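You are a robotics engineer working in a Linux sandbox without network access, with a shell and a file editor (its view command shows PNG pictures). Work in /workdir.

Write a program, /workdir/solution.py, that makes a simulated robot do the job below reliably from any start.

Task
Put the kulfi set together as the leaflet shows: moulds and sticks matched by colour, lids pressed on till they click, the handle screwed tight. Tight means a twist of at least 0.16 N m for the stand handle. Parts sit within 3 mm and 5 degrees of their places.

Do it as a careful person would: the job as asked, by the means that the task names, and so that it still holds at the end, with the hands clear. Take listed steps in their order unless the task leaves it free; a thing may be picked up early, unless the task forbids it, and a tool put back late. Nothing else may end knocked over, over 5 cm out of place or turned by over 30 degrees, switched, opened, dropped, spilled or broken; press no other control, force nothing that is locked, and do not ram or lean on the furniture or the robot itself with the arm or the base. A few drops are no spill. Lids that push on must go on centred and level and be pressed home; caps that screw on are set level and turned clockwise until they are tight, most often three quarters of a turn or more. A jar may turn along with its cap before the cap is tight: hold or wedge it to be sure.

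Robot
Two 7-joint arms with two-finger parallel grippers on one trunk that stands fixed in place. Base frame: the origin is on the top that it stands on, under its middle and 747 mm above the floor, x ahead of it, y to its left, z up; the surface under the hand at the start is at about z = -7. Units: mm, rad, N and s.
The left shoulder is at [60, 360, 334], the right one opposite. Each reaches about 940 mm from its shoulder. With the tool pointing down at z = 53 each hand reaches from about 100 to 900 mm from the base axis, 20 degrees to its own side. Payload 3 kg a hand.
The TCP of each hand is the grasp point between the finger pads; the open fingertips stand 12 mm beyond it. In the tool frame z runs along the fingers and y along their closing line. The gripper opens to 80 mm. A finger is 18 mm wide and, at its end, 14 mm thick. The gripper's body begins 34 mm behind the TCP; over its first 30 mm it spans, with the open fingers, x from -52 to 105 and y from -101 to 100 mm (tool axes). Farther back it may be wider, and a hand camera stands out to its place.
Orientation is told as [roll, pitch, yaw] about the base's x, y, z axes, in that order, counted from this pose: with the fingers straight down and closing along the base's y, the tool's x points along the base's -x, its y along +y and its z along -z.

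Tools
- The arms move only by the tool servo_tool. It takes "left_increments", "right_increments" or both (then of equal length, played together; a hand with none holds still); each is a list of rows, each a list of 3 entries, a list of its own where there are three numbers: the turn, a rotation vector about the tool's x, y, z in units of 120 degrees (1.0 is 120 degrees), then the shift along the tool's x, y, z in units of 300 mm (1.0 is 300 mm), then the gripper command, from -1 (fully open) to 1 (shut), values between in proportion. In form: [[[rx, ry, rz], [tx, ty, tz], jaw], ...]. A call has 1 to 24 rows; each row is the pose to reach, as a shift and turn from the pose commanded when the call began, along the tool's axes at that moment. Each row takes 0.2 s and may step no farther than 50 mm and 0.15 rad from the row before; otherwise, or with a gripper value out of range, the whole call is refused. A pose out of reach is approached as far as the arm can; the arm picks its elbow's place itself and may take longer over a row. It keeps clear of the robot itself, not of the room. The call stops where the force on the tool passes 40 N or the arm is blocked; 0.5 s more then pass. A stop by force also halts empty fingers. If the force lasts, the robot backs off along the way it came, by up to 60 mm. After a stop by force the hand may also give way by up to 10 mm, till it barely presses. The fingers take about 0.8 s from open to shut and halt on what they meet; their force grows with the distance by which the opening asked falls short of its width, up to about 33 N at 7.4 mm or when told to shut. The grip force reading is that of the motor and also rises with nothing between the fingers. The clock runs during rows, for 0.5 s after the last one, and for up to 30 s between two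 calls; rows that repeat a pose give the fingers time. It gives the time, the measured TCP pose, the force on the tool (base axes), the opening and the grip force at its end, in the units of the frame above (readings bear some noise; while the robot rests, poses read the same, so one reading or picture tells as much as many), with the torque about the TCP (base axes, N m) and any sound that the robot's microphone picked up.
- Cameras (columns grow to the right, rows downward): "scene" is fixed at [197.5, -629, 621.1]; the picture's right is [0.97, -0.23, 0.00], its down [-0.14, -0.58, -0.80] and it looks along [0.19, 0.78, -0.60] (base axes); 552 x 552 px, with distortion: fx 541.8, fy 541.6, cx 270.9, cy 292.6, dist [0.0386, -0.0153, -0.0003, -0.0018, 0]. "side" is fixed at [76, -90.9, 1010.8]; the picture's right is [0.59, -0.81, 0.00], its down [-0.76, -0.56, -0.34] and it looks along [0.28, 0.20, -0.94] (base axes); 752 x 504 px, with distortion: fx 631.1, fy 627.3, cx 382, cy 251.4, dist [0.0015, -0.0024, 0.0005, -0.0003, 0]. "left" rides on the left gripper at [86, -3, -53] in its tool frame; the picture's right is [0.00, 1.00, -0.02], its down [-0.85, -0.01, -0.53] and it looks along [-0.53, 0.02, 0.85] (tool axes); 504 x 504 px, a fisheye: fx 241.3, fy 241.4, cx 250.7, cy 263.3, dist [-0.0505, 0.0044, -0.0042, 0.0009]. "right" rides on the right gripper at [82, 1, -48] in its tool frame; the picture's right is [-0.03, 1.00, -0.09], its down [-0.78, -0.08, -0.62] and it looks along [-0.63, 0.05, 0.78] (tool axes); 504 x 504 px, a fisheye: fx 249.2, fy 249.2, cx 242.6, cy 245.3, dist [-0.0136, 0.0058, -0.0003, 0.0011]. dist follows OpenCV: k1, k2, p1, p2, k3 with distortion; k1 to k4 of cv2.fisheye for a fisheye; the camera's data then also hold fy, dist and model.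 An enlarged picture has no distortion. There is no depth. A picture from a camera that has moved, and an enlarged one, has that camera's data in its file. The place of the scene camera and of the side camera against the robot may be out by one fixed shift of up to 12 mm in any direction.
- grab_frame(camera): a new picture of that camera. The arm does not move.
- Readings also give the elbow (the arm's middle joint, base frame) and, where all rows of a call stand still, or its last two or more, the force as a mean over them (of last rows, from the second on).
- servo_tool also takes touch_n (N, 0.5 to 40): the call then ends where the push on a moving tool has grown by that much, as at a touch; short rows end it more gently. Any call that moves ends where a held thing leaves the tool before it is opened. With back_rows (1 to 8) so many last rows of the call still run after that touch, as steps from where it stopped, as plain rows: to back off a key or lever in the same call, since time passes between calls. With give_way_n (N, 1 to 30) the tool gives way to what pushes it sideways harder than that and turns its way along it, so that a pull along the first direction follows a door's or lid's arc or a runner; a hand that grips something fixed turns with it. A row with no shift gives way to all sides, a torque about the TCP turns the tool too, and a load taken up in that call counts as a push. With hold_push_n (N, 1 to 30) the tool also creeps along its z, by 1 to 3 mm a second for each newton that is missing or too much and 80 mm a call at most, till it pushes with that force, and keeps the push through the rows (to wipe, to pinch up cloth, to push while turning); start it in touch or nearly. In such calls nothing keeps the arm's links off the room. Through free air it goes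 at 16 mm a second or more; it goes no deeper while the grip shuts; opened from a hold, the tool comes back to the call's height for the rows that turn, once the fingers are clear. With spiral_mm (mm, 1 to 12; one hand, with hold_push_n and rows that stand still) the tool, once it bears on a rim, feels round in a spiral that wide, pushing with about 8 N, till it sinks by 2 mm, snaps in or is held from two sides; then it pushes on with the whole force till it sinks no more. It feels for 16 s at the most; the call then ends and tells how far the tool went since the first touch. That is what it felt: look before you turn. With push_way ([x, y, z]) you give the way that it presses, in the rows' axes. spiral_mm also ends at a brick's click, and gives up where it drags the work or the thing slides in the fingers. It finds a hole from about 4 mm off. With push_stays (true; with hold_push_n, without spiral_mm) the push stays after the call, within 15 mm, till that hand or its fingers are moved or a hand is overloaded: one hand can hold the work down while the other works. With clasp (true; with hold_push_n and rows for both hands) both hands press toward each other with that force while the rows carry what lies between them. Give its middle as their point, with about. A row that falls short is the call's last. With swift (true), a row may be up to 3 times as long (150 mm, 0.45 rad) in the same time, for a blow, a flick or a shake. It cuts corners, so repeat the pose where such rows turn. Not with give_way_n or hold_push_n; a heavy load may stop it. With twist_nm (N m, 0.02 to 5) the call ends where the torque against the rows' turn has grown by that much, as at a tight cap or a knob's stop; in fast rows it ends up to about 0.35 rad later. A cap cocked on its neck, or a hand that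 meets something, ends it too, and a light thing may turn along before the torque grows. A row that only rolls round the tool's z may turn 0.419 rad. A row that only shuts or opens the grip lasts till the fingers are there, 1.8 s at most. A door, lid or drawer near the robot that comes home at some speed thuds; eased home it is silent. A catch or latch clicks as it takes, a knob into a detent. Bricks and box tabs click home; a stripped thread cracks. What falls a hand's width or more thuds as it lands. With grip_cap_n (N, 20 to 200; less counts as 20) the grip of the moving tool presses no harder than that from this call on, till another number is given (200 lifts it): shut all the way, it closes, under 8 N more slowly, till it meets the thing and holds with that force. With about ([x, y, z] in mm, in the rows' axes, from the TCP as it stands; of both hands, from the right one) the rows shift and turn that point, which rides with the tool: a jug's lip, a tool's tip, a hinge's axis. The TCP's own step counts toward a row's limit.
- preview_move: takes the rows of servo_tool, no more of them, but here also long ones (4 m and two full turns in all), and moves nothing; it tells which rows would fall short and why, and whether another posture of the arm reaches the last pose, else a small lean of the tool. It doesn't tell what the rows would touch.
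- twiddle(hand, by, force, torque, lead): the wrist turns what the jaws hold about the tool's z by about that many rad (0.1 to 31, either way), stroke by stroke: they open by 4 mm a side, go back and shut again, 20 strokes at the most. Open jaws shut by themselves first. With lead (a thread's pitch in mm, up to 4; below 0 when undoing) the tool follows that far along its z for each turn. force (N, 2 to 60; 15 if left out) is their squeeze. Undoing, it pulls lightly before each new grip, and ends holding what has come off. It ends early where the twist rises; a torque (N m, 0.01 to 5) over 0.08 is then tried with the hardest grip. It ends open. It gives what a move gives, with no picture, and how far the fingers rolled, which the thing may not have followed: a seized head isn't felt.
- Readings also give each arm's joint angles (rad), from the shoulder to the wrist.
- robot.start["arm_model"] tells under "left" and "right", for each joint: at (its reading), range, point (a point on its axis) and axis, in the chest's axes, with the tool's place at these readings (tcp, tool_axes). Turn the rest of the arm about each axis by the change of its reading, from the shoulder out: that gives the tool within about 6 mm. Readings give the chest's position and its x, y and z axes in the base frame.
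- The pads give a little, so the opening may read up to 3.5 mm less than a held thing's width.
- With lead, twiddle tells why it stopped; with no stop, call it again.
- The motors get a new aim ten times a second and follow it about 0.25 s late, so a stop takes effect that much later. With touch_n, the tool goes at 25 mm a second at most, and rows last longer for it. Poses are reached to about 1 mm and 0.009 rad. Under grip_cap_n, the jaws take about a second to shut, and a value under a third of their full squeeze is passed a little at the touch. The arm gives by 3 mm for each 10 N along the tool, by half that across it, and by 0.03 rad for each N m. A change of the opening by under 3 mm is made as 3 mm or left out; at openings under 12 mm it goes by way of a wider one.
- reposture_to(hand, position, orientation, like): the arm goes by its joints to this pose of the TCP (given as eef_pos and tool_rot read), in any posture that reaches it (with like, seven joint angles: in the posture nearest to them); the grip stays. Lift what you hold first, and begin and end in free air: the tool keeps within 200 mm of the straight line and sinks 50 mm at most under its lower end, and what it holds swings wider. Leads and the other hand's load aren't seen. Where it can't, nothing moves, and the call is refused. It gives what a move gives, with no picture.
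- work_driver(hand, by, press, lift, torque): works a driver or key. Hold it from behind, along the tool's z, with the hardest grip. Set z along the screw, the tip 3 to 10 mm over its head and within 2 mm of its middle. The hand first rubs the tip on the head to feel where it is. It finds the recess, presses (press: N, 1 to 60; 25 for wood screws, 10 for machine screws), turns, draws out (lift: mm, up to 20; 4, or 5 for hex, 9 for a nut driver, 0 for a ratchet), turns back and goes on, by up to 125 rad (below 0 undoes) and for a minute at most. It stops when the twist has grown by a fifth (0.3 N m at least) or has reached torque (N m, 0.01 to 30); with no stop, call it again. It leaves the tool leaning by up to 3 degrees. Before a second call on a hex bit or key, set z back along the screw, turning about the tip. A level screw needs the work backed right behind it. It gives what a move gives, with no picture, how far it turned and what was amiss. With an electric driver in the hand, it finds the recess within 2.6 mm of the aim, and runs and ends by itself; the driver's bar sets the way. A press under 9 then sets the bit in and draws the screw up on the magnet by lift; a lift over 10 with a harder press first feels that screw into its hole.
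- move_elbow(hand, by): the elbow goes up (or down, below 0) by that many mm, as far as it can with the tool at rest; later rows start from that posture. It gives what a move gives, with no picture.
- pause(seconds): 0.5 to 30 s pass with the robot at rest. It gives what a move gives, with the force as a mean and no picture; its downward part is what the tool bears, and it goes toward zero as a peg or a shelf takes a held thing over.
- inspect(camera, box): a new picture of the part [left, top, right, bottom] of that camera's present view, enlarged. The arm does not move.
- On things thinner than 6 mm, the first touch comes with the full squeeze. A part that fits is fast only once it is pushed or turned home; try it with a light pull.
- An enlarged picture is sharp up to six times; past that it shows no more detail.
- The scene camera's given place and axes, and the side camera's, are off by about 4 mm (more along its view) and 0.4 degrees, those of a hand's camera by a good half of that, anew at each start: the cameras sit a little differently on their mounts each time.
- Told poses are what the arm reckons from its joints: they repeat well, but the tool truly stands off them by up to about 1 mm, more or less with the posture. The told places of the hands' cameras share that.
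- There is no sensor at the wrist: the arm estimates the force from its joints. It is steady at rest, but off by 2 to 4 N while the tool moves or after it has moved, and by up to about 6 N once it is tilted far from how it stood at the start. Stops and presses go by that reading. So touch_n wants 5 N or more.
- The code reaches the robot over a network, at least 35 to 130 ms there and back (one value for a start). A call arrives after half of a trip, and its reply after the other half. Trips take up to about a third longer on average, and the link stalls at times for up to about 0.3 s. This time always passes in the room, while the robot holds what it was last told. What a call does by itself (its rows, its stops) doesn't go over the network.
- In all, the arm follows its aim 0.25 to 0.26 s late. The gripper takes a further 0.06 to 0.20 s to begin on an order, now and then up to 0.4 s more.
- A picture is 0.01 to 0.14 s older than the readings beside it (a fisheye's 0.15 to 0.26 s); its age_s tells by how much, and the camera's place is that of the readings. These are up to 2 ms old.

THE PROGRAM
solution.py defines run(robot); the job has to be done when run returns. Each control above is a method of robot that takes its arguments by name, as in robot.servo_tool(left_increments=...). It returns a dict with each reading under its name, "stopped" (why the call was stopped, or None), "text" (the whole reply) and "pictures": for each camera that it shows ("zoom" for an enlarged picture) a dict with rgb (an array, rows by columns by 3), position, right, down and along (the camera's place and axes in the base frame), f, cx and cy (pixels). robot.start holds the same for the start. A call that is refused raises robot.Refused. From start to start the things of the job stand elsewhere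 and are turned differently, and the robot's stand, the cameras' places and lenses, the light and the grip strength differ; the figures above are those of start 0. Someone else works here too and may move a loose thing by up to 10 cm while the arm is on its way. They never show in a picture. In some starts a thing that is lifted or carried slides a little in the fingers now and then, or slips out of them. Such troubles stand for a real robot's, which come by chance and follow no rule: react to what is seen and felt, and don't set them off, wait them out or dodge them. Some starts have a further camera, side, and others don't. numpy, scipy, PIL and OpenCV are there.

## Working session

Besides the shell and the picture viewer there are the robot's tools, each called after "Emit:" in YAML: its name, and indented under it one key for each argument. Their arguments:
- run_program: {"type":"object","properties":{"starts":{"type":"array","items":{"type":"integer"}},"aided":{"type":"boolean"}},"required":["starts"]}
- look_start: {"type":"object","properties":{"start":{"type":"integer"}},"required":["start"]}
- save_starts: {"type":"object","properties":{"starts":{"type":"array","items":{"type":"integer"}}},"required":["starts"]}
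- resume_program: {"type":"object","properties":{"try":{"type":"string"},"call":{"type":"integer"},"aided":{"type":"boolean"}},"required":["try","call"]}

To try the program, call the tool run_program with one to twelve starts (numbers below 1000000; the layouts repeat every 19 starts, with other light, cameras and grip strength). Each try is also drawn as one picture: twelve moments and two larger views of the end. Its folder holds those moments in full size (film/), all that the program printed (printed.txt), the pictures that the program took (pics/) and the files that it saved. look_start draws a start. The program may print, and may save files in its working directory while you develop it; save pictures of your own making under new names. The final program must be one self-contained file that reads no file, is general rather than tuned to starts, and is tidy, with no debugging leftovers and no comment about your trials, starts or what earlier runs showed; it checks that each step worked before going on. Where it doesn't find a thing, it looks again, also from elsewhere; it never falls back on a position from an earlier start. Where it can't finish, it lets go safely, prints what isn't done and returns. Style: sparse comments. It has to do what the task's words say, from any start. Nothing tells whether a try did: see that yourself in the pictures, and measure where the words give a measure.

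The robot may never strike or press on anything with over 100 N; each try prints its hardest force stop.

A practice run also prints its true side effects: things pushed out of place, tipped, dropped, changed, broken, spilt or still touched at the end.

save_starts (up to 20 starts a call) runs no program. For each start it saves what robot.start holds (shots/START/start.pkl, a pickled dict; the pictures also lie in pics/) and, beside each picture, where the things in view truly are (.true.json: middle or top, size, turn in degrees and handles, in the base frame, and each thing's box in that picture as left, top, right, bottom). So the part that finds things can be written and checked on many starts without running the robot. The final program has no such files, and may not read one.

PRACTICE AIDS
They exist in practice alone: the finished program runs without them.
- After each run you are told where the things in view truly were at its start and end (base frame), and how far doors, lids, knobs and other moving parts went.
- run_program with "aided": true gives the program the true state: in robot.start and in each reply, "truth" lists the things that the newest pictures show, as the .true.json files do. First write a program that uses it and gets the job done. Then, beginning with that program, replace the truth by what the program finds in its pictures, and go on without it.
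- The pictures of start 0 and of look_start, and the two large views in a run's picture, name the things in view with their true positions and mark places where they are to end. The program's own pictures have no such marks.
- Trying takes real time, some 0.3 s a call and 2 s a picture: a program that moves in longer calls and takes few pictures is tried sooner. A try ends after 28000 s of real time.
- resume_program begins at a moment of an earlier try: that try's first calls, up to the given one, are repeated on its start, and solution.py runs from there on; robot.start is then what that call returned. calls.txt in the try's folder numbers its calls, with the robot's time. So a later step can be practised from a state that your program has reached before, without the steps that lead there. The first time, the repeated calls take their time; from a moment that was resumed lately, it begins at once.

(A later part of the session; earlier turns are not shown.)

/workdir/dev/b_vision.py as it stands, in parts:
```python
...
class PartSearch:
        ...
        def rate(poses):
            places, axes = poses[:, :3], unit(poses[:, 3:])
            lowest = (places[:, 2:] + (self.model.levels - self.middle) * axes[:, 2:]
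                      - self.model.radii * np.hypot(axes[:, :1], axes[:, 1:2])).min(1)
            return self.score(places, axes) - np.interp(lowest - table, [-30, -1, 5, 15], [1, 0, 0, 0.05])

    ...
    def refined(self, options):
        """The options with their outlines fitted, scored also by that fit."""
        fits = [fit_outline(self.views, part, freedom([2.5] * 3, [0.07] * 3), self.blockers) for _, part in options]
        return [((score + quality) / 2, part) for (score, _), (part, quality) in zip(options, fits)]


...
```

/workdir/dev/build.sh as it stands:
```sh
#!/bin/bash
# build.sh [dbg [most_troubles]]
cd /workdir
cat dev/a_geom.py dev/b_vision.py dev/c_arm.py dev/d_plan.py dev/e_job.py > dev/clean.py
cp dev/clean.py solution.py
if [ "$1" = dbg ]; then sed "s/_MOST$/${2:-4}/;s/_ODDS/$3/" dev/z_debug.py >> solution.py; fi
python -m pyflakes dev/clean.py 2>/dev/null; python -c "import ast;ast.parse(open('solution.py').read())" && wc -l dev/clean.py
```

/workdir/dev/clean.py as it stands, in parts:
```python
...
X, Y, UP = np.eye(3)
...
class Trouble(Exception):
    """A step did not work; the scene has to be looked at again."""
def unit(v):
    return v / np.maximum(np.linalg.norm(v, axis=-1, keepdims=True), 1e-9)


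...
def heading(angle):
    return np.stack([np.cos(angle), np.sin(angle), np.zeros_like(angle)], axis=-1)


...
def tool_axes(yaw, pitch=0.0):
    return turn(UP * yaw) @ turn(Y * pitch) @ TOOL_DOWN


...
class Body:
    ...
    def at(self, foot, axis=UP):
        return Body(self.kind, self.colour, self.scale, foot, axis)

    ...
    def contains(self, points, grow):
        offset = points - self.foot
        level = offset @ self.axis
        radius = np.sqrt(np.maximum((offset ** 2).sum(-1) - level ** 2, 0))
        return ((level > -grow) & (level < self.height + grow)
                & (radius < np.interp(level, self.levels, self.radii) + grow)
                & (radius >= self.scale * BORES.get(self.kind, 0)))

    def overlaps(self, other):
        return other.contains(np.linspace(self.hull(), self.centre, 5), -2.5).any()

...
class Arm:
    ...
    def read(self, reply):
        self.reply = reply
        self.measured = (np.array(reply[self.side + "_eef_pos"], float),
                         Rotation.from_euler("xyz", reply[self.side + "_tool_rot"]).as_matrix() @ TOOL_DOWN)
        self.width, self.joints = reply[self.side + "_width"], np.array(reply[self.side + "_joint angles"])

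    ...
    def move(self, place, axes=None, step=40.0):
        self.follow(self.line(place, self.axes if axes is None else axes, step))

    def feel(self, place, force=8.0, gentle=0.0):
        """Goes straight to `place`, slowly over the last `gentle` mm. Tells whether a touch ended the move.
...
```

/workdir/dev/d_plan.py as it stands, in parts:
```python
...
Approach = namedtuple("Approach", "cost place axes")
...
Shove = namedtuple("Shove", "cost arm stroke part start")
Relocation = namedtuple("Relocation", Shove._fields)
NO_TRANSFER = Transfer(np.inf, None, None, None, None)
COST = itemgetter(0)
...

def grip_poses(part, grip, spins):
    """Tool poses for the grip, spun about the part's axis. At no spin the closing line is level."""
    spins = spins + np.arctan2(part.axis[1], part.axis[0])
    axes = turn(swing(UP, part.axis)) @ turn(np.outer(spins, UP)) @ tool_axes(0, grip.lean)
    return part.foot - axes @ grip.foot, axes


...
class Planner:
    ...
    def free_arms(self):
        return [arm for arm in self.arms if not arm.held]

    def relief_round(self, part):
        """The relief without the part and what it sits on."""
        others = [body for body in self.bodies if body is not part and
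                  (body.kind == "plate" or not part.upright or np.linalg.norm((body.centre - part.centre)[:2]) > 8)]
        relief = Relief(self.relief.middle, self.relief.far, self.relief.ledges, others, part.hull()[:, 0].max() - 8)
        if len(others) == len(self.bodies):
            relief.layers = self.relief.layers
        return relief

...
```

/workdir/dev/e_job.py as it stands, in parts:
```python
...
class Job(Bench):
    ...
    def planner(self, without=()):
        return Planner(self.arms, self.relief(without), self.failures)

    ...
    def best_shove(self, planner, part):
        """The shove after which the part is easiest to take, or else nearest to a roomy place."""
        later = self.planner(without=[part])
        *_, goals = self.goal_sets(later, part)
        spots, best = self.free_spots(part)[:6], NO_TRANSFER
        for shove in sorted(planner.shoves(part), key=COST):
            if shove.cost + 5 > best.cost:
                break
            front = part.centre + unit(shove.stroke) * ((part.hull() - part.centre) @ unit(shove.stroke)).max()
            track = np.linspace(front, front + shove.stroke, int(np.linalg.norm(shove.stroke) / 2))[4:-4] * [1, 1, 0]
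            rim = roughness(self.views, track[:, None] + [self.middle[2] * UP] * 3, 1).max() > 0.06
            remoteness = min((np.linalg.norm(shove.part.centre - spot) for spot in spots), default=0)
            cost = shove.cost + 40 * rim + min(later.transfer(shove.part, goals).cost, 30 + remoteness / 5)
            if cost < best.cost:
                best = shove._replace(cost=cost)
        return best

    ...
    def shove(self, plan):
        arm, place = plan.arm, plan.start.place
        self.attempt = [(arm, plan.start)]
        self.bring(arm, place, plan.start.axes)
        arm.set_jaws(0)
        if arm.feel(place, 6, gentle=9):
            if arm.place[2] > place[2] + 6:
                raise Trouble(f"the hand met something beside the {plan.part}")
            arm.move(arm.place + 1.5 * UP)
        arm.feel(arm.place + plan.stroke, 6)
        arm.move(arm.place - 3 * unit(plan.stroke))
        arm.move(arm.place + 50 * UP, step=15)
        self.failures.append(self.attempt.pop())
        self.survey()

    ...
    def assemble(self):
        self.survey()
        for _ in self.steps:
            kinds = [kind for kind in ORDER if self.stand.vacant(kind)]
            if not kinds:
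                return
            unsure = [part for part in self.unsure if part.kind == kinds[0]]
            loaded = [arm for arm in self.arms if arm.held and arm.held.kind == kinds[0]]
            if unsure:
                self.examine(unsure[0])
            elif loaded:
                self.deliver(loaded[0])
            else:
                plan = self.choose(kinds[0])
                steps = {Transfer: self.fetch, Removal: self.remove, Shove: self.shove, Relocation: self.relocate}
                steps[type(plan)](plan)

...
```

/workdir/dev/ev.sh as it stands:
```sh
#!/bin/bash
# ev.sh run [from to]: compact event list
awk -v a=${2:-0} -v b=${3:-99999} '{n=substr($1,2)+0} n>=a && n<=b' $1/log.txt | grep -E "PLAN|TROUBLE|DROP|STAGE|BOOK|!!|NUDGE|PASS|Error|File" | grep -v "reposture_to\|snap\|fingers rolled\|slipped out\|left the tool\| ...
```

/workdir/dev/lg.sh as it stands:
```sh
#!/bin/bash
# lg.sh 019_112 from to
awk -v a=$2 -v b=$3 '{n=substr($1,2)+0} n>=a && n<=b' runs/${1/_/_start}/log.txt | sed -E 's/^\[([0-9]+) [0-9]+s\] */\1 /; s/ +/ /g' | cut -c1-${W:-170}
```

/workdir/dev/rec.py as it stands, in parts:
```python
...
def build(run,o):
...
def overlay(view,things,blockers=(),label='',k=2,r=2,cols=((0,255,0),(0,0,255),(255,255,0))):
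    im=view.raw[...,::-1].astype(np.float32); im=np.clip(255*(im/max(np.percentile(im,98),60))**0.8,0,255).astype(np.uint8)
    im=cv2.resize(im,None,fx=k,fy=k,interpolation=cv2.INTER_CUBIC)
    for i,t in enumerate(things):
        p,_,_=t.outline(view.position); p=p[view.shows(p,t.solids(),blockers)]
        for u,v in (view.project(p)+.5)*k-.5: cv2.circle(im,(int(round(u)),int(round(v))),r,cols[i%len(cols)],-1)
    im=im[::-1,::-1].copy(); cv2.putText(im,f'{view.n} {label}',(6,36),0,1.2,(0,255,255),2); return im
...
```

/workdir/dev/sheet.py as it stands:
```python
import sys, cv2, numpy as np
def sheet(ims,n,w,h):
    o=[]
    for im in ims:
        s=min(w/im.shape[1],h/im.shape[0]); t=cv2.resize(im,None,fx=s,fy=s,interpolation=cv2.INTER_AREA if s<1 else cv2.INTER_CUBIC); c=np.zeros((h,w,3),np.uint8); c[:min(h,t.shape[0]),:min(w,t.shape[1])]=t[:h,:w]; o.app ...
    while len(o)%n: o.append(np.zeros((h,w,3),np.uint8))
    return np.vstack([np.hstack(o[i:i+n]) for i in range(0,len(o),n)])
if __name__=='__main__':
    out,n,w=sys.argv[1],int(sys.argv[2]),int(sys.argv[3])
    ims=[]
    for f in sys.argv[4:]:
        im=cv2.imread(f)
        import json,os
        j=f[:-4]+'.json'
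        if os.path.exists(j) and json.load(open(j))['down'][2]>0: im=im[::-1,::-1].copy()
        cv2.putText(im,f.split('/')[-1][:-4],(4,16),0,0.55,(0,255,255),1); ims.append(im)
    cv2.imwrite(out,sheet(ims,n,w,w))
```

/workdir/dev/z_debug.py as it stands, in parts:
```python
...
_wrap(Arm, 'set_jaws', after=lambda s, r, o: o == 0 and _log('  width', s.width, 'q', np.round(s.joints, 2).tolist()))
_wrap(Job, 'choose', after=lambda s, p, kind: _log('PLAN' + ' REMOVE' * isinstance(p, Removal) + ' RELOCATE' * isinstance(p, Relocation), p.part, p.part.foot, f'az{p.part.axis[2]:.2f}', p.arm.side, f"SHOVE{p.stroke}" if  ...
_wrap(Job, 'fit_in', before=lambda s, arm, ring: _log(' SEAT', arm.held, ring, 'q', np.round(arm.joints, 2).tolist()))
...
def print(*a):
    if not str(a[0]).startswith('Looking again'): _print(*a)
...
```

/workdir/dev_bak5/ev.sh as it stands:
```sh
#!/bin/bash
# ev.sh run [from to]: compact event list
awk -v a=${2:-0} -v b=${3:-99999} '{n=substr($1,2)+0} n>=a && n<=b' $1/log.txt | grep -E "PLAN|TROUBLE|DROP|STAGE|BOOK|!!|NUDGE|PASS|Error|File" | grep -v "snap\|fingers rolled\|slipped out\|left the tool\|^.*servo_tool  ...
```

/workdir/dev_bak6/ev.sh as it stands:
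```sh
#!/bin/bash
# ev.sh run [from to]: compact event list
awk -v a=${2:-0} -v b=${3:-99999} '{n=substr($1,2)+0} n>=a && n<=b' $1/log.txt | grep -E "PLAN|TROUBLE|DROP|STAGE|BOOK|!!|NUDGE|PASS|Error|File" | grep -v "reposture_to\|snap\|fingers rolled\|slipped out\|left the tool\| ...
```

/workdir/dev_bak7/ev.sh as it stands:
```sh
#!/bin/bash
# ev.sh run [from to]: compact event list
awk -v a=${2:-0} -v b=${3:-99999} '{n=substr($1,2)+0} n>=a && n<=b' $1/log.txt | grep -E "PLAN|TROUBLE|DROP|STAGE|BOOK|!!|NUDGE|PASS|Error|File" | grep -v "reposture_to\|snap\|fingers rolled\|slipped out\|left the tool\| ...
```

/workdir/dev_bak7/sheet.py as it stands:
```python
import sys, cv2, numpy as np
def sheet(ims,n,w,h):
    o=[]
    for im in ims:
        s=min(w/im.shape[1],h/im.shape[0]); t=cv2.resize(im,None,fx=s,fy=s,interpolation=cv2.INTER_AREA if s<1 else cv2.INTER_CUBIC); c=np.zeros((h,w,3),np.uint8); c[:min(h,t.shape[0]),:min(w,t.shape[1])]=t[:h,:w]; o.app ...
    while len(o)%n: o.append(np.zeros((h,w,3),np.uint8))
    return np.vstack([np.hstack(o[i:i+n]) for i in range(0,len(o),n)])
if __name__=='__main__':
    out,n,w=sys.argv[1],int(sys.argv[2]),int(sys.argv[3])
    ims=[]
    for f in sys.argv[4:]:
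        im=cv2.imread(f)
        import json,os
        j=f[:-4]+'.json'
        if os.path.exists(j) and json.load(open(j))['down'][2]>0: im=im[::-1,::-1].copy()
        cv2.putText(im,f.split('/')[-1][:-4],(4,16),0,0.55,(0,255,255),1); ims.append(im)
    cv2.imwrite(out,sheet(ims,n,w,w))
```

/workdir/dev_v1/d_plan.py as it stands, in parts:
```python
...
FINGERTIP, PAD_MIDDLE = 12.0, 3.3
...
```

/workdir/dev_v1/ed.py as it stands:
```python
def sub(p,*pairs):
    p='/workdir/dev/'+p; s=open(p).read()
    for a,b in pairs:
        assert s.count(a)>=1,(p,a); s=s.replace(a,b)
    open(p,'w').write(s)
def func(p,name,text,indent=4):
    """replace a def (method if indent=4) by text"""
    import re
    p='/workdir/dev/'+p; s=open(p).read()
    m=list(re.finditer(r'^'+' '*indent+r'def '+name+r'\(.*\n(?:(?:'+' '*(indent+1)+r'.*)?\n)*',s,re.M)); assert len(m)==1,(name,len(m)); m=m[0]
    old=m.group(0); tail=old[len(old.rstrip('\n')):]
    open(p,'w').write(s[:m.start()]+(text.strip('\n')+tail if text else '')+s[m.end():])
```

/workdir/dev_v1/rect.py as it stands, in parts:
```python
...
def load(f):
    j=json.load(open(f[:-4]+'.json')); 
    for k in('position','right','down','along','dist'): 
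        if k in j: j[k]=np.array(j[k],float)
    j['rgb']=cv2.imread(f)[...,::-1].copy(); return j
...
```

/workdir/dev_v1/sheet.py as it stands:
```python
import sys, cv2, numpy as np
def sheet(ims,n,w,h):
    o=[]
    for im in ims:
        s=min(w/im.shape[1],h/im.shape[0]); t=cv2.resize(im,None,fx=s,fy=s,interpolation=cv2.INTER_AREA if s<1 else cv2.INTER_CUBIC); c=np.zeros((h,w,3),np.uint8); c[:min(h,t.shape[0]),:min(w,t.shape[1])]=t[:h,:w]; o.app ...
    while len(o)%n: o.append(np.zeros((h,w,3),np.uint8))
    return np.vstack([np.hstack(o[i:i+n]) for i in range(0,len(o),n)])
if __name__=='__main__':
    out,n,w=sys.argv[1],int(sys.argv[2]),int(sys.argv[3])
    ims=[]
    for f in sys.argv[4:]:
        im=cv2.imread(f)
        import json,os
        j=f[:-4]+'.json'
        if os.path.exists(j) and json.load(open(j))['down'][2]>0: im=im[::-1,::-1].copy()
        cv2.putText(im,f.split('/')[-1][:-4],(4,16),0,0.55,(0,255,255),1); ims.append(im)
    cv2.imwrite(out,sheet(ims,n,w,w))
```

```bash
cd /workdir && for s in 124 133 135 136 137 138 139; do echo "== $s"; grep -E "TROUBLE|!!" runs/021_start$s/log.txt | grep -v "snap\|reposture_to\|fingers rolled" | cut -c1-200; done; echo; dev/ev.sh runs/021_start134 | tail -50
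```

```text
== 124
== 133
== 135
[175 339s] TROUBLE the yellow mould is not where it was
[400 698s]   !! servo_tool stopped in row 6 (left hand): the held thing left the tool ['heard: thud']
[400 698s] TROUBLE the pink mould slipped out of the fingers
== 136
== 137
== 138
[286 509s] TROUBLE the green mould is not where it was
[794 1356s]   !! servo_tool stopped in row 5 (right hand): the held thing left the tool []
[794 1356s] TROUBLE the yellow stick slipped out of the fingers
== 139
[249 495s]   !! servo_tool stopped in row 1 (right hand): the force on the tool passed its limit at 40 N (the readings are from after the stop) []
[359 671s]   !! servo_tool stopped in row 8 (right hand): the held thing left the tool ['heard: thud']
[359 671s] TROUBLE the green mould slipped out of the fingers
[465 896s]   !! servo_tool  ['right hand out of reach, approached as far as the arm can: row 10 (row 10: the arm would meet the other arm; short by 6.0 mm and 0.07 rad)', [-0.281, -0.351, 0.068, 2.531
[466 898s] TROUBLE the right arm did not get there (out of reach)
[835 1513s]   !! servo_tool stopped in row 8 (right hand): the force on the tool passed its limit at 40 N (the readings are from after the stop) []

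65  ['right (row 11: the arm would meet the other arm; short by 10 mm and 0.087 rad)', [-0.627, -0.354, -0.194
66 TROUBLE the right arm did not get there (out of reach)
126 PLAN blue-handle [462 429 0] left lean0 cost4.1/0.0
148 STAGE blue-handle [416 93 -1]
159 PLAN blue-handle [416 93 -4] right lean0 cost0.0/0.0
199 BOOK blue-handle home
199 PLAN pink-mould [373 440 0] left lean12 cost0.5/0.2
235 BOOK pink-mould home
235 PLAN green-mould [340 553 0] left lean12 cost0.5/0.2
268 BOOK green-mould home
268 PLAN yellow-mould [340 361 0] left lean24 cost0.9/0.4
302 BOOK yellow-mould home
302 PLAN yellow-mould [251 455 0] left lean36 cost4.2/1.0
317 TROUBLE the hand met something beside the yellow-mould
376 BOOK green-mould loose [-14 135 -3] tilt6
400 BOOK yellow-mould loose [-13 196 -2] tilt6
400 PLAN pink-mould [282 544 0] left lean24 cost5.4/0.4
434 BOOK pink-mould home
434 PLAN yellow-mould [261 460 1] az0.99 left lean48 cost9.8/3.6
459 STAGE yellow-mould [214 17 -1]
468 PLAN yellow-mould [214 17 -0] right lean0 cost1.4/0.0
505 BOOK yellow-mould home
505 PLAN green-mould [261 399 -0] az0.99 left lean36 cost10.6/1.1
531 STAGE green-mould [214 17 -1]
542 PLAN green-mould [213 16 -1] right lean0 cost4.8/0.0
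580 BOOK green-mould home
580 PLAN white-lid [265 -8 0] right lean0 cost0.4/0.0
615 BOOK white-lid home
615 PLAN white-lid [263 -80 0] left lean0 cost0.6/0.0
656 PLAN white-lid [ 382 -107 0] right lean0 cost0.6/0.0
696 PLAN white-lid [366 -17 0] right lean0 cost0.7/0.0
733 PLAN white-lid [ 367 -176 0] right lean0 cost0.8/0.1
770 PLAN white-lid [ 262 -201 0] left lean0 cost1.2/0.1
853 BOOK white-lid loose [ 91 -160 -57] tilt130 
853 TROUBLE no lid can be reached
910 BOOK white-lid loose [ 91 -160 -58 ] tilt130 
967 BOOK white-lid loose [ 91 -160 -57] tilt130 
```

View /workdir/runs/021_start134/film.png

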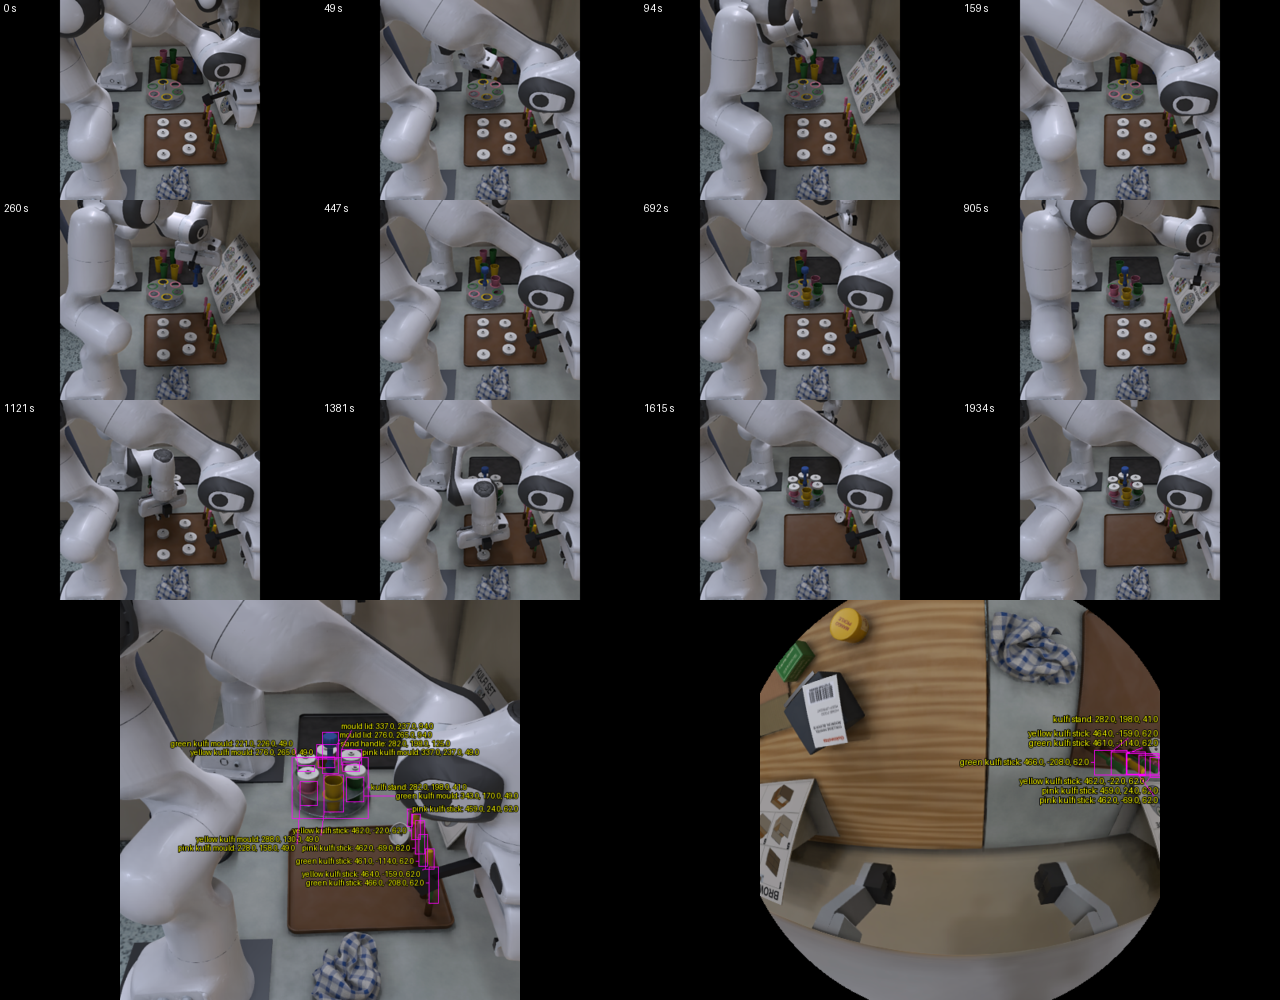

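```bash
cd /workdir && dev/lg.sh 021_134 770 860 | cut -c1-220; echo; dev/lg.sh 021_134 302 400 | cut -c1-220
```

```text
770 fit locate white lid q0.97 d[ 0.2 0.2 -0.3] tilt0.2/0.2
770 BOOK white lid home [ 0.2 0.1 -0.3] tilt0.2 
770 PLAN white lid [ 262.5 -201.7 0.3] az1.00 left lean0 w15.8 cost1.2/0.1 cpu0
783 fit locate white lid q0.95 d[ 1.6 4.4 -0.8] tilt0.0/0.0
787 fit locate white lid q0.93 d[-0. 0.1 0.4] tilt0.0/0.0
789 feel 6 touch left over [0.5 0.1 1.6] F [ 1. -0.5 0.7]
791 width 14.5 q [0.84, 0.7, 0.36, 2.0, -0.46, 0.52, 0.22]
794 !! servo_tool stopped in row 16 (left hand): the held thing left the tool []
794 TROUBLE the white lid slipped out of the fingers
829 refined pink stick 6 0.88(0.98)[458. 23. 62.]t1
829 refined pink stick 6 0.88(0.98)[458. 23. 62.]t1 0.64(0.79)[455. 20. 106.]t171 0.55(0.64)[452. 15. 105.]t153
829 SURVEY 6 views 7 of 7 cpu16 stand [280.6 195.7 -3.7] | wl~442,11 ps461,-71 ys461,-22 ys463,-159 gs466,-209 gs460,-115 ps458,23
853 refined white lid 3 0.90(0.92)[440. 11. 21.]t130 0.82(0.94)[435. 8. 26.]t51 0.69(0.87)[438. 10. 24.]t85
853 BOOK white lid loose [ 91.7 -160.8 -57.6] tilt130.0 
853 TROUBLE no lid can be reached

302 fit locate yellow mould q0.99 d[-0.4 -1.5 -0.1] tilt0.0/0.0 err[ 0.3 -0.1 -0.5] tt0
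302 BOOK yellow mould home [-0.5 -1.5 -0.1] tilt0.0 err[ 0.3 -0.1 -0.5] tt0
302 PLAN yellow mould [251.5 455.9 0.3] az1.00 left lean36 w46.7 cost4.2/1.0 cpu1
310 fit locate yellow mould q0.99 d[ 0.8 1. -1.5] tilt0.2/0.2 err[-0.7 -0.1 -1.1] tt0
314 fit locate yellow mould q0.98 d[-0. 0. 0.3] tilt0.0/0.2 err[-0.7 -0. -0.8] tt0
317 feel 8 touch left over [ 0.9 0.1 18.8] F [3.2 0.9 4.7]
317 TROUBLE the hand met something beside the yellow mould
352 refined yellow mould 6 0.89(0.81)[252. 455. 47.]t0 0.67(0.50)[245. 450. 45.]t11 0.59(0.42)[250. 467. 43.]t14
352 refined yellow mould 6 0.93(0.88)[252. 455. 47.]t0 0.85(0.85)[246. 451. 45.]t8 0.83(0.77)[251. 449. 44.]t8
352 SURVEY 6 views 15 of 15 cpu15 stand [281.6 196.5 -3.7] | gm~259,407 pm282,544 wl366,-17 wl382,-108 wl263,-80 wl262,-202 wl266,-9 wl367,-177 ps458,23 ps461,-71 ys462,-
376 refined green mould 3 0.83(0.96)[260. 404. 44.]t6 0.81(0.70)[259. 408. 45.]t0 0.79(0.95)[270. 407. 45.]t15
376 BOOK green mould loose [-14. 135.3 -3.9] tilt6.4 err[ 0.2 -5. -0.6] tt0
394 !! reposture_to [[0.258, -0.391, 0.009, 2.512, 0.007, 1.016, 0.262], [-0.262, -0.347, -0.002, 2.529, -0.002, 0.958, -0.264], [460.4, 250.2, 320.2], [465.6, -469.9, 30
400 refined yellow mould 3 0.84(0.97)[257. 458. 46.]t6 0.83(0.96)[253. 452. 45.]t6 0.80(0.70)[253. 456. 45.]t0
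400 BOOK yellow mould loose [-13.8 196.4 -2.1] tilt6.2 err[3.9 1.2 1.2] tt0
400 PLAN pink mould [282.1 544. 0.3] az1.00 left lean24 w46.7 cost5.4/0.4 cpu1
```

```bash
cd /workdir && dev/lg.sh 021_139 240 252 | cut -c1-220; echo;  dev/lg.sh 021_139 825 840 | cut -c1-220; echo; grep -h "would meet" runs/021_start139/log.txt runs/021_start134/log.txt | cut -c1-520; sed -n '240,252p;828,838p' runs/021_start139/calls.txt | cut -c1-200
```

```text
243 fit locate green mould q0.98 d[ 1. 1. -1.9] tilt0.2/0.2 err[ 0.2 0. -0.9] tt0
246 fit locate green mould q0.98 d[-0. 0. 0.2] tilt0.1/0.2 err[ 0.2 0.1 -0.7] tt0
248 feel 8 free left over [0.1 0.6 0.3] F [-0.7 1.8 0.5]
249 !! servo_tool stopped in row 1 (right hand): the force on the tool passed its limit at 40 N (the readings are from after the stop) []
249 width 45.6 q [-0.23, -0.04, 0.06, 2.93, -0.02, 0.46, -0.02]

829 fit locate white lid q0.97 d[-0.6 0.3 -0. ] tilt0.0/0.0 err[0.2 0.3 0.4] tt0
833 fit locate white lid q0.98 d[ 0.2 0.2 -0.3] tilt0.0/0.1 err[0.4 0.5 0.1] tt0
835 !! servo_tool stopped in row 8 (right hand): the force on the tool passed its limit at 40 N (the readings are from after the stop) []
835 feel 6 touch left over [-0.3 0.4 2.9] F [0.1 0.5 0.6]
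837 width 14.7 q [0.3, 0.36, -0.01, 2.66, 0.03, 0.11, 0.01]

[465 896s]   !! servo_tool  ['right hand out of reach, approached as far as the arm can: row 10 (row 10: the arm would meet the other arm; short by 6.0 mm and 0.07 rad)', [-0.281, -0.351, 0.068, 2.531, 0.03, 0.958, -0.236], [0.679, 0.393, 0.81, 2.157, -0.962, 1.95, -0.398], [470.8, 447.5, 299.9], [269.7, 0.7, 239.7]]
[65 94s]   !! servo_tool  ['right hand out of reach, approached as far as the arm can: row 11 (row 11: the arm would meet the other arm; short by 10.0 mm and 0.087 rad)', [-0.627, -0.354, -0.194, 2.527, -0.084, 0.965, -0.763], [0.916, 0.258, 0.375, 2.056, -0.583, 0.833, -1.99], [344.5, 669.1, 300.2], [271.6, 200.9, 229.0]]
240 486.4 s servo_tool
241 487.6 s pause
242 487.8 s grab_frame
243 487.9 s inspect
244 488.9 s servo_tool
245 490.1 s pause
246 490.2 s inspect
247 491.1 s servo_tool
248 493.8 s servo_tool
249 494.7 s servo_tool
250 496.5 s servo_tool
251 498.9 s servo_tool
252 503.7 s servo_tool
828 1503.4 s grab_frame
829 1503.5 s inspect
830 1504.5 s servo_tool
831 1507.5 s servo_tool
832 1508.8 s pause
833 1508.9 s inspect
834 1509.8 s servo_tool
835 1512.6 s servo_tool
836 1513.4 s servo_tool
837 1514.6 s servo_tool
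838 1516.4 s servo_tool
```

```bash
cd /workdir && cat > dev/sl.py <<'E'
import glob,re,os
for d in sorted(glob.glob('runs/0*_start*')):
    f=d+'/log.txt'
    if not os.path.exists(f): continue
    L=open(f).read().split('\n'); last=None; drop=-9
    for l in L:
        m=re.match(r'\[(\d+) (\d+)s\]',l)
        if not m: continue
        n,t=map(int,m.groups())
        if ' width ' in l: last=(n,t)
        if 'DROP' in l: drop=n
        if 'left the tool' in l: row=re.search(r'row (\d+)',l).group(1)
        if 'slipped out' in l and n-drop>2: print(d[5:],n,l.split('the ')[1].split(' slipped')[0],'calls after grip',n-last[0],'dt',t-last[1],'row',row)
E
python dev/sl.py; cat dev/t15.py dev/t8.py dev/mc.py
```

```text
012_start2 342 green mould calls after grip 2 dt 6 row 7
015_start11 802 green stick calls after grip 1 dt 2 row 5
015_start3 958 yellow stick calls after grip 212 dt 261 row 14
017_start4 599 yellow mould calls after grip 16 dt 25 row 14
017_start8 426 green mould calls after grip 16 dt 22 row 14
018_start103 141 blue handle calls after grip 1 dt 2 row 6
018_start104 141 blue handle calls after grip 1 dt 1 row 6
018_start109 517 white lid calls after grip 10 dt 13 row 6
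018_start109 995 white lid calls after grip 416 dt 665 row 8
019_start113 547 white lid calls after grip 3 dt 6 row 6
019_start113 716 pink stick calls after grip 1 dt 1 row 6
019_start115 823 pink stick calls after grip 1 dt 2 row 6
019_start115 931 green stick calls after grip 1 dt 2 row 5
019_start117 505 white lid calls after grip 3 dt 7 row 10
019_start122 360 green mould calls after grip 1 dt 2 row 6
020_start127 934 green stick calls after grip 1 dt 1 row 5
020_start130 465 white lid calls after grip 14 dt 20 row 5
020_start132 630 white lid calls after grip 15 dt 21 row 1
020_start132 841 yellow stick calls after grip 1 dt 2 row 5
021_start134 794 white lid calls after grip 3 dt 8 row 16
021_start135 400 pink mould calls after grip 2 dt 3 row 6
021_start138 794 yellow stick calls after grip 1 dt 2 row 5
021_start139 359 green mould calls after grip 2 dt 4 row 8
# t15.py 018_103:1 ... what choose() does at survey k
from t8 import *
for a in sys.argv[1:]:
    r,k=a.split(':'); run='runs/'+r.replace('_','_start'); J0=job(run,0); J=job(run,int(k)); J.far=J0.far; J.sockets=J0.sockets; t0=time.time()
    st,fa=find_parts(J.views,J.want,J.stand,J.bounds(),[],[v.without(J0.bodies()) for v in J0.views] if int(k) else None); J.loose=st+fa
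    kind=[k for k in ORDER if J.stand.vacant(k)][0]
    for i in range(4):
        try: p=J.choose(kind)
        except Trouble as e: print(a,e); break
        print(a,type(p).__name__,p.part,p.part.foot,p.arm.side,'%.1f/%.1f'%(p.cost,p.start.cost),getattr(p,'stroke',''),'%.0fs'%(time.time()-t0))
        if isinstance(p,Removal): J.loose.remove(p.part)
        else: break
# offline planner test on the first survey of runs:  t8.py runs...
from rec import *
import time,types
np.set_printoptions(suppress=True,precision=0,linewidth=200)
def job(run,k=0):
    s=int(run.split('start')[1]); st=pickle.load(open(f'shots/{s%19}/start.pkl','rb'))
    J=Job(types.SimpleNamespace(start=st))
    d=[r for r in pickle.load(open(f'{run}/rec.pkl','rb')) if r[0]=='survey'][k]; (V,stand,loose,wanted,mid),truth=build(run,d[2]),d[3]
    for v in V: v.mask_hand()
    J.stand,J.loose,J.views,J.middle=stand,loose,V,mid; J.truth=truth; J.want=wanted
    for p in loose: J.note_socket(p)
    sp=J.spot_stand; J.travel=lambda *a:None; J.overview=lambda a:None
    def fake(v): J.stand=stand; return True
    J.mark_out(); J.middle=mid; J.far=max(J.far,leaflet_foot(V,stand)-5)
    J.ledges=find_ledges(V,J.bodies(),zip(Relief.CORNER,Relief.CORNER+Relief.SHAPE),mid[2])
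    return J
def play(J,kinds=ORDER,once=False):
    o=[]; J.bring=lambda *a:None; J.locate_held=lambda a:False; J.locate_stand=lambda *a:None
    def fi(arm,ring): J.stand.fitted.add((arm.held.kind,ring)); o.append(f'>{ring}')
    def sd(arm,spot): J.loose.append(spot); o.append(f'>{"" if spot.upright else "~"}{spot.foot[:2]}')
    J.fit_in,J.set_down=fi,sd
    try:
      for kind in kinds:
        while J.stand.vacant(kind) and len(o)<70:
            n=len(J.stand.fitted)
            p=J.choose(kind); J.loose.remove(p.part); a=p.arm; a.grip=p.grip; a.held=p.part; a.look=lambda:None
            o.append(f" {kind[0]}:{a.side[0]}{np.degrees(p.grip.lean):.0f}({p.cost:.1f})")
            try: J.deliver(a)
            finally: a.held=None
            if once and len(J.stand.fitted)>n: return ''.join(o)
    except Trouble as e: o.append(' TROUBLE '+str(e))
    return ''.join(o)
if __name__=='__main__':
  for run in sys.argv[1:]:
    J=job(run); t0=time.time()
    st,fa=find_parts(J.views,J.want,J.stand,J.bounds(),[],None); print(run,J.middle,len(st),len(fa),'%.1fs'%(time.time()-t0)); J.loose=st+fa
    t0=time.time(); print('  ',play(J),'%.1fs'%(time.time()-t0))
# mc.py kind seed count : coverage of fallen poses
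from t13 import *
def case(kind,rng):
    run=RUNS[rng.integers(len(RUNS))]; J=job(run); S=J.stand; S.fitted=set()
    for k in ORDER[:ORDER.index(kind)]:
        for r in S.vacant(k): S.fitted.add((k,r))
    J.loose=[p for p in J.loose if ORDER.index(p.kind)>=ORDER.index(kind)]
    mine=[p for p in J.loose if p.kind==kind]; rng.shuffle(mine)
    for p in mine[:rng.integers(len(mine))]:
        r=rng.choice([r for r in S.vacant(kind) if S.seat(kind,r).colour==p.colour]); S.fitted.add((kind,int(r))); J.loose.remove(p)
    p=mine[-1]; J.loose.remove(p)
    while True:
        g=p.foot+(S.foot-p.foot)*rng.random()*(rng.random()<.5)+heading(rng.random()*6.3)*110*rng.random()**.5; g[2]=S.foot[2]+2
        q=p.laid(g,rng.random()*6.3) if kind!='lid' else (p.at(g) if rng.random()<.5 else p.at(g+p.height*UP,-UP))
        out=unit((g-S.foot)*[1,1,0]); pts=lambda q:np.linspace(q.hull(),q.hull()[::-1],7)
        while np.linalg.norm((pts(q)-S.foot)[...,:2],axis=-1).min()<S.radius-3: q=q.at(q.foot+2*out,q.axis)
        if q.hull()[:,0].max()<J.far+15 and q.hull()[:,0].min()>170 and not any(b.contains(pts(q),0).any() for b in J.loose+J.sockets): break
    J.loose.append(q); return run,J,q
def play2(J,kind):
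    o=[]; J.bring=lambda *a:None; J.locate_held=lambda a:False; J.locate_stand=lambda *a:None
    def fi(arm,ring): J.stand.fitted.add((arm.held.kind,ring))
    def sd(arm,spot): J.loose.append(spot); o.append('>up' if spot.upright else '>lay')
    J.fit_in,J.set_down=fi,sd
    try:
        for _ in range(22):
            if not J.stand.vacant(kind): return ' '.join(o)
            p=J.choose(kind); a=p.arm
            if isinstance(p,Shove):
                J.loose.remove(min(J.loose,key=lambda b:np.linalg.norm(b.foot+p.stroke-p.part.foot))); J.loose.append(p.part); o.append(f'SHOVE({p.cost:.0f})'); J.failures.append((a,p.start))
                if sum('SHOVE' in x for x in o)>3: break
                continue
            J.loose.remove(p.part); a.grip=p.grip; a.held=p.part
            if not p.part.upright: o.append(f"{a.side[0]}{np.degrees(p.grip.lean):.0f}w{p.grip.width:.0f}({p.cost:.0f}/{p.start.cost:.0f})")
            if kind=='lid' and np.cos(p.grip.lean)<0: a.held=None; a=a.other; a.held=p.part; a.grip=side_grip(p.part.at(p.part.foot,Y),0,0.)
            a.look=lambda:None
            try: J.deliver(a)
            finally: a.held=None
    except Trouble as e: return ' '.join(o)+' FAIL '+str(e)
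    return ' '.join(o)+' FAIL loop'
if __name__=='__main__':
  kind=sys.argv[1]
  for i in eval(sys.argv[2]):
    run,J,q=case(kind,np.random.default_rng(i)); t0=time.time(); d=np.linalg.norm((q.centre-J.stand.foot)[:2])-J.stand.radius
    print(i,f'L{run[14:]} {q.centre[0]:.0f},{q.centre[1]:.0f} d{d:.0f}',play2(J,kind),f'{time.time()-t0:.0f}s',flush=True)
```

```bash
cd /workdir && cat dev/sv.py && OMP_NUM_THREADS=1 python dev/sv.py 021_134:n853
```

```text
# sv.py run:k:x,y ... crops of survey views around a point, with found parts
from t8 import *
ims=[]
for a in sys.argv[1:]:
    run,k,*xy=a.split(':'); run='runs/'+run.replace('_','_start')
    if k[0]=='n':
        for w,(v,thing,moves,bl,pivot,out,q),truth in list(records(run,'fit',n=[int(k[1:])]))[:1]: ims.append(overlay(v,[out],bl,f'{a[:6]} q{q:.2f}'))
        continue
    d=[r for r in pickle.load(open(f'{run}/rec.pkl','rb')) if r[0]=='survey'][int(k)]; V,stand,loose,_,mid=build(run,d[2]); p=np.r_[eval(xy[0]),30]
    v=max(V,key=lambda v:unit(v.position-p)[2]*sample(v.free,v.project(p[None]))[0]); u=(v.project(p)+.5)*3
    im=overlay(v,loose,k=3,cols=[(0,255,0)],r=0)[::-1,::-1].copy(); im=cv2.getRectSubPix(im,(520,520),tuple(u))[::-1,::-1].copy(); cv2.putText(im,a,(6,24),0,.8,(0,255,255),2); ims.append(im)
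cv2.imwrite('my/a.png',sheet(ims,min(4,len(ims)),390,390))Traceback (most recent call last):
  File "/workdir/dev/sv.py", line 12, in <module>
    cv2.imwrite('my/a.png',sheet(ims,min(4,len(ims)),390,390))
                           ~~~~~^^^^^^^^^^^^^^^^^^^^^^^^^^^^^
  File "/workdir/dev/sheet.py", line 6, in sheet
    while len(o)%n: o.append(np.zeros((h,w,3),np.uint8))
          ~~~~~~^~
ZeroDivisionError: integer modulo by zero
```

```bash
cd /workdir && ls runs/021_start134/pics | awk -F_ '$1>=830 && $1<=856' | tr '\n' ' '; cat dev/sheet.py | tail -8; cat dev/rec.py | head -44
```

```text
838_left.json 838_left.png 839_zoom.json 839_zoom.png 843_zoom.json 843_zoom.png     ims=[]
    for f in sys.argv[4:]:
        im=cv2.imread(f)
        import json,os
        j=f[:-4]+'.json'
        if os.path.exists(j) and json.load(open(j))['down'][2]>0: im=im[::-1,::-1].copy()
        cv2.putText(im,f.split('/')[-1][:-4],(4,16),0,0.55,(0,255,255),1); ims.append(im)
    cv2.imwrite(out,sheet(ims,n,w,w))
# offline access to rec.pkl of debug runs
import sys,glob,pickle; sys.path.insert(0,'/workdir/dev')
import clean; from clean import *
from sheet import sheet
np.set_printoptions(suppress=True,precision=2,linewidth=200)
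import json,functools
@functools.cache
def index(run):
    o={}
    for f in sorted(glob.glob(f'{run}/pics/*.json')):
        if 'true' not in f: d=json.load(open(f)); o[key(d)]=f[:-4]+'png'
    return o
def key(d): return tuple(round(float(x),3) for x in [*d['position'],d['f'],d['cx'],d.get('age_s',0)])
def image(run,pic):
    return cv2.imread(index(run)[key(pic)])[...,::-1].copy()
def build(run,o):
    if isinstance(o,tuple) and o and o[0]=='B': return Body(*o[1:])
    if isinstance(o,tuple) and o and o[0]=='S':
        s=Stand(o[1],0,o[3],o[4]); s.axes=o[2]; s.fitted=o[5]; return s
    if isinstance(o,tuple) and o and o[0]=='V':
        pic=dict(o[2]); pic['rgb']=cv2.imdecode(pic['enc'],1) if 'enc' in pic else image(run,pic)
        v=View(pic,*o[3:]); v.n=o[1]; v.raw=pic['rgb']; return v
    if isinstance(o,list): return [build(run,x) for x in o]
    return o
def records(run,typ=None,who=None,kind=None,n=None):
    for t,w,data,truth in pickle.load(open(f'{run}/rec.pkl','rb')):
        if typ and t!=typ or who and w not in who.split(','): continue
        if kind and (data[1][1] if data[1][0]=='B' else 'stand')!=kind: continue
        if n and data[0][1] not in n: continue
        yield w,build(run,data),truth
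def overlay(view,things,blockers=(),label='',k=2,r=2,cols=((0,255,0),(0,0,255),(255,255,0))):
    im=view.raw[...,::-1].astype(np.float32); im=np.clip(255*(im/max(np.percentile(im,98),60))**0.8,0,255).astype(np.uint8)
    im=cv2.resize(im,None,fx=k,fy=k,interpolation=cv2.INTER_CUBIC)
    for i,t in enumerate(things):
        p,_,_=t.outline(view.position); p=p[view.shows(p,t.solids(),blockers)]
        for u,v in (view.project(p)+.5)*k-.5: cv2.circle(im,(int(round(u)),int(round(v))),r,cols[i%len(cols)],-1)
    im=im[::-1,::-1].copy(); cv2.putText(im,f'{view.n} {label}',(6,36),0,1.2,(0,255,255),2); return im
if __name__=='__main__':
    # rec.py run n1,n2,.. [ncols width]
    run=sys.argv[1]; ns=[int(x) for x in sys.argv[2].split(',')]; ims=[]
    for w,(v,thing,moves,bl,pivot,out,q),truth in records(run,'fit',n=ns):
        ims.append(overlay(v,[out],bl,f'{w} q{q:.2f}'))
    n,w=(int(sys.argv[3]),int(sys.argv[4])) if len(sys.argv)>3 else (3,520)
    cv2.imwrite('my/a.png',sheet(ims,min(n,len(ims)),w,w))
```

```bash
cd /workdir && cat > dev/ex.py <<'E'
# ex.py run:k ... the k-th examine (3 zooms) with the best fit drawn
from rec import *
ims=[]
for a in sys.argv[1:]:
    r,k=a.split(':'); run='runs/'+r.replace('_','_start')
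    d=[x for x in pickle.load(open(f'{run}/rec.pkl','rb')) if x[0]=='refined' and len(x[2][0])<=3][int(k)]
    V,model,bl,o,res=build(run,d[2]); best=max(res,key=lambda x:x[0])[1]
    ims+=[overlay(v,[best],bl,a,r=1) for v in V]
cv2.imwrite('my/a.png',sheet(ims,3,400,400))
E
OMP_NUM_THREADS=1 python dev/ex.py 021_134:2 021_134:0
```

```text
(no output)
```

View /workdir/my/a.png

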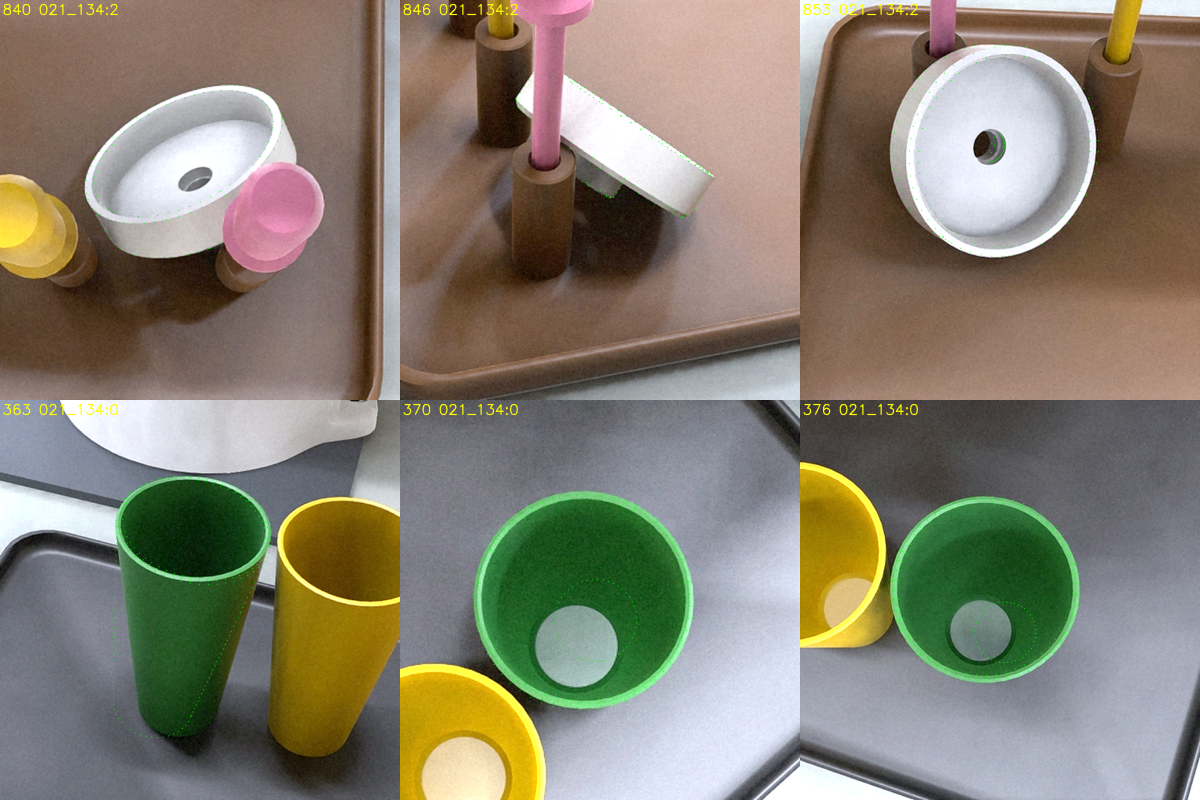

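```bash
cd /workdir && cat dev/ed.py && cp -r dev dev_bak8 && cat > /tmp/e1.py <<'E'
import sys; sys.path.insert(0,'/workdir/dev')
from ed import *
sub('b_vision.py',
('''        return [((score + quality) / 2, part) for (score, _), (part, quality) in zip(options, fits)]''',
'''        return [((max(score, *self.score((part.foot + self.middle * part.axis)[None], part.axis[None])) + quality) / 2, part)
                for (score, _), (part, quality) in zip(options, fits)]'''))
sub('d_plan.py',
('''Relocation = namedtuple("Relocation", Shove._fields)''','''Drag = namedtuple("Drag", Shove._fields)
Relocation = namedtuple("Relocation", Shove._fields)'''))
func('d_plan.py','shoves','''
    def stroke(self, arm, part, places, axes, strokes, cost):
        """The easiest of several strokes with shut fingers, as its start and its shift."""
        relief = self.relief_round(part)
        for progress in (0.5, 1):
            cost = self.rate(arm, places + progress * strokes, axes, 0, relief, cost)
        row = cost.argmin()
        return Approach(cost[row] / 3, places[row], axes[row]), np.broadcast_to(strokes, places.shape)[row]

    def slides(self, part):
        """The free ways for the part along the table, as (way, length, the part at the end)."""
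        bodies, bearing = self.relief_round(part).bodies, np.arctan2(part.axis[1], part.axis[0])
        for way, length in product(heading(bearing + np.arange(16) * np.pi / 8), (30, 60, 90)):
            stages = [part.at(part.foot + shift * way, part.axis) for shift in range(15, length + 1, 15)]
            if not any(stage.overlaps(body) and not (stage is stages[0] and part.overlaps(body))
                       for stage, body in product(stages, bodies)):
                yield way, length, stages[-1]

    def shoves(self, part):
        """Ways to push the part from behind with shut fingers. Each tells where the part should end up."""
        yaw, pitch, gap = (v.ravel() for v in np.meshgrid(np.radians(np.arange(0, 360, 15)),
                                                          [-0.55, -0.3, 0, 0.2, 0.4], [0, 10, 20]))
        axes = np.array([tool_axes(*angles) for angles in zip(yaw, pitch)])
        for (way, length, moved), arm in product(self.slides(part), self.free_arms()):
            behind = push_point(part) - np.outer(np.arange(0, 140, 2), way)
            back = behind[np.flatnonzero(part.contains(behind, 15)).max(initial=10)]
            places = back - 4 * UP - np.outer(gap, way) - FINGERTIP * axes[:, :, 2]
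            cost = self.rate(arm, places, axes, 0, self.relief, gap / 10)
            start, shift = self.stroke(arm, part, places, axes, np.outer(length + 5 + gap / 2, way), cost)
            yield Shove(start.cost + 5 + length / 15, arm, shift, moved, start)

    def drags(self, part):
        """Ways to draw a low part along with the shut fingers resting on it."""
        if part.upright and part.kind != "lid":
            return
        axes = np.array([tool_axes(yaw, pitch) for yaw in np.radians(np.arange(0, 360, 15))
                         for pitch in np.arange(-0.9, 0.7, 0.15)])
        places = push_point(part) - FINGERTIP * axes[:, :, 2]
        for arm in self.free_arms():
            cost = self.rate(arm, places, axes, 0, self.relief_round(part), 0)
            for way, length, moved in self.slides(part):
                start, shift = self.stroke(arm, part, places, axes, (length + 8) * way, cost)
                yield Drag(start.cost + (5 if part.kind == "lid" else 9) + length / 15, arm, shift, moved, start)
''',4)
sub('d_plan.py',('''def grip_poses(''','''def push_point(part):
    share = 0.2 if part.upright else 0.5 if part.kind in ("mould", "lid") else 0.8
    return part.foot + share * part.height * part.axis


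def grip_poses('''),
('''    def relief_round(self, part):
''','''    @lru_cache(maxsize=2)
    def relief_round(self, part):
'''))
sub('e_job.py',
('''        """The shove after which the part is easiest to take, or else nearest to a roomy place."""''','''        """The shove or drag after which the part is easiest to take, or else nearest to a roomy place."""'''),
('''        for shove in sorted(planner.shoves(part), key=COST):
            if shove.cost + 5 > best.cost:''','''        for shove in sorted([*planner.shoves(part), *planner.drags(part)], key=COST):
            if shove.cost + 5 >= best.cost:'''),
('''        if arm.feel(place, 6, gentle=9):
            if arm.place[2] > place[2] + 6:
                raise Trouble(f"the hand met something beside the {plan.part}")
            arm.move(arm.place + 1.5 * UP)
        arm.feel(arm.place + plan.stroke, 6)
        arm.move(arm.place - 3 * unit(plan.stroke))
''','''        on_top = isinstance(plan, Drag)
        leeway = 6 + on_top * (plan.part.radius + 3)
        if arm.feel(place, 6, gentle=leeway + 3):
            if arm.place[2] > place[2] + leeway:
                raise Trouble(f"the hand met something beside the {plan.part}")
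            arm.move(arm.place + (-0.8 if on_top else 1.5) * UP)
        arm.feel(arm.place + plan.stroke, 9 if on_top else 6)
        arm.move(arm.place + 3 * (UP if on_top else -unit(plan.stroke)))
'''),
('''                steps = {Transfer: self.fetch, Removal: self.remove, Shove: self.shove, Relocation: self.relocate}
                steps[type(plan)](plan)''','''                steps = {Transfer: self.fetch, Removal: self.remove, Relocation: self.relocate}
                steps.get(type(plan), self.shove)(plan)'''))
sub('z_debug.py',('''' RELOCATE' * isinstance(p, Relocation), ''',"""' RELOCATE' * isinstance(p, Relocation) + ' DRAG' * isinstance(p, Drag), """),('(Shove, Relocation))','(Shove, Drag, Relocation))'))
E
python /tmp/e1.py && dev/build.sh dbg 16 && cd /workdir && for a in 021_134:2 018_100:-1; do (OMP_NUM_THREADS=1 python dev/t15.py $a &) ; done; sleep 150
```

```text
def sub(p,*pairs):
    p='/workdir/dev/'+p; s=open(p).read()
    for a,b in pairs:
        assert s.count(a)>=1,(p,a); s=s.replace(a,b)
    open(p,'w').write(s)
def func(p,name,text,indent=4):
    """replace a def (method if indent=4) by text"""
    import re
    p='/workdir/dev/'+p; s=open(p).read()
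    m=list(re.finditer(r'^'+' '*indent+r'def '+name+r'\(.*\n(?:(?:'+' '*(indent+1)+r'.*)?\n)*',s,re.M)); assert len(m)==1,(name,len(m)); m=m[0]
    old=m.group(0); tail=old[len(old.rstrip('\n')):]
    open(p,'w').write(s[:m.start()]+(text.strip('\n')+tail if text else '')+s[m.end():])
1962 dev/clean.py
021_134:2 no lid can be reached
018_100:-1 no stick can be reached
```

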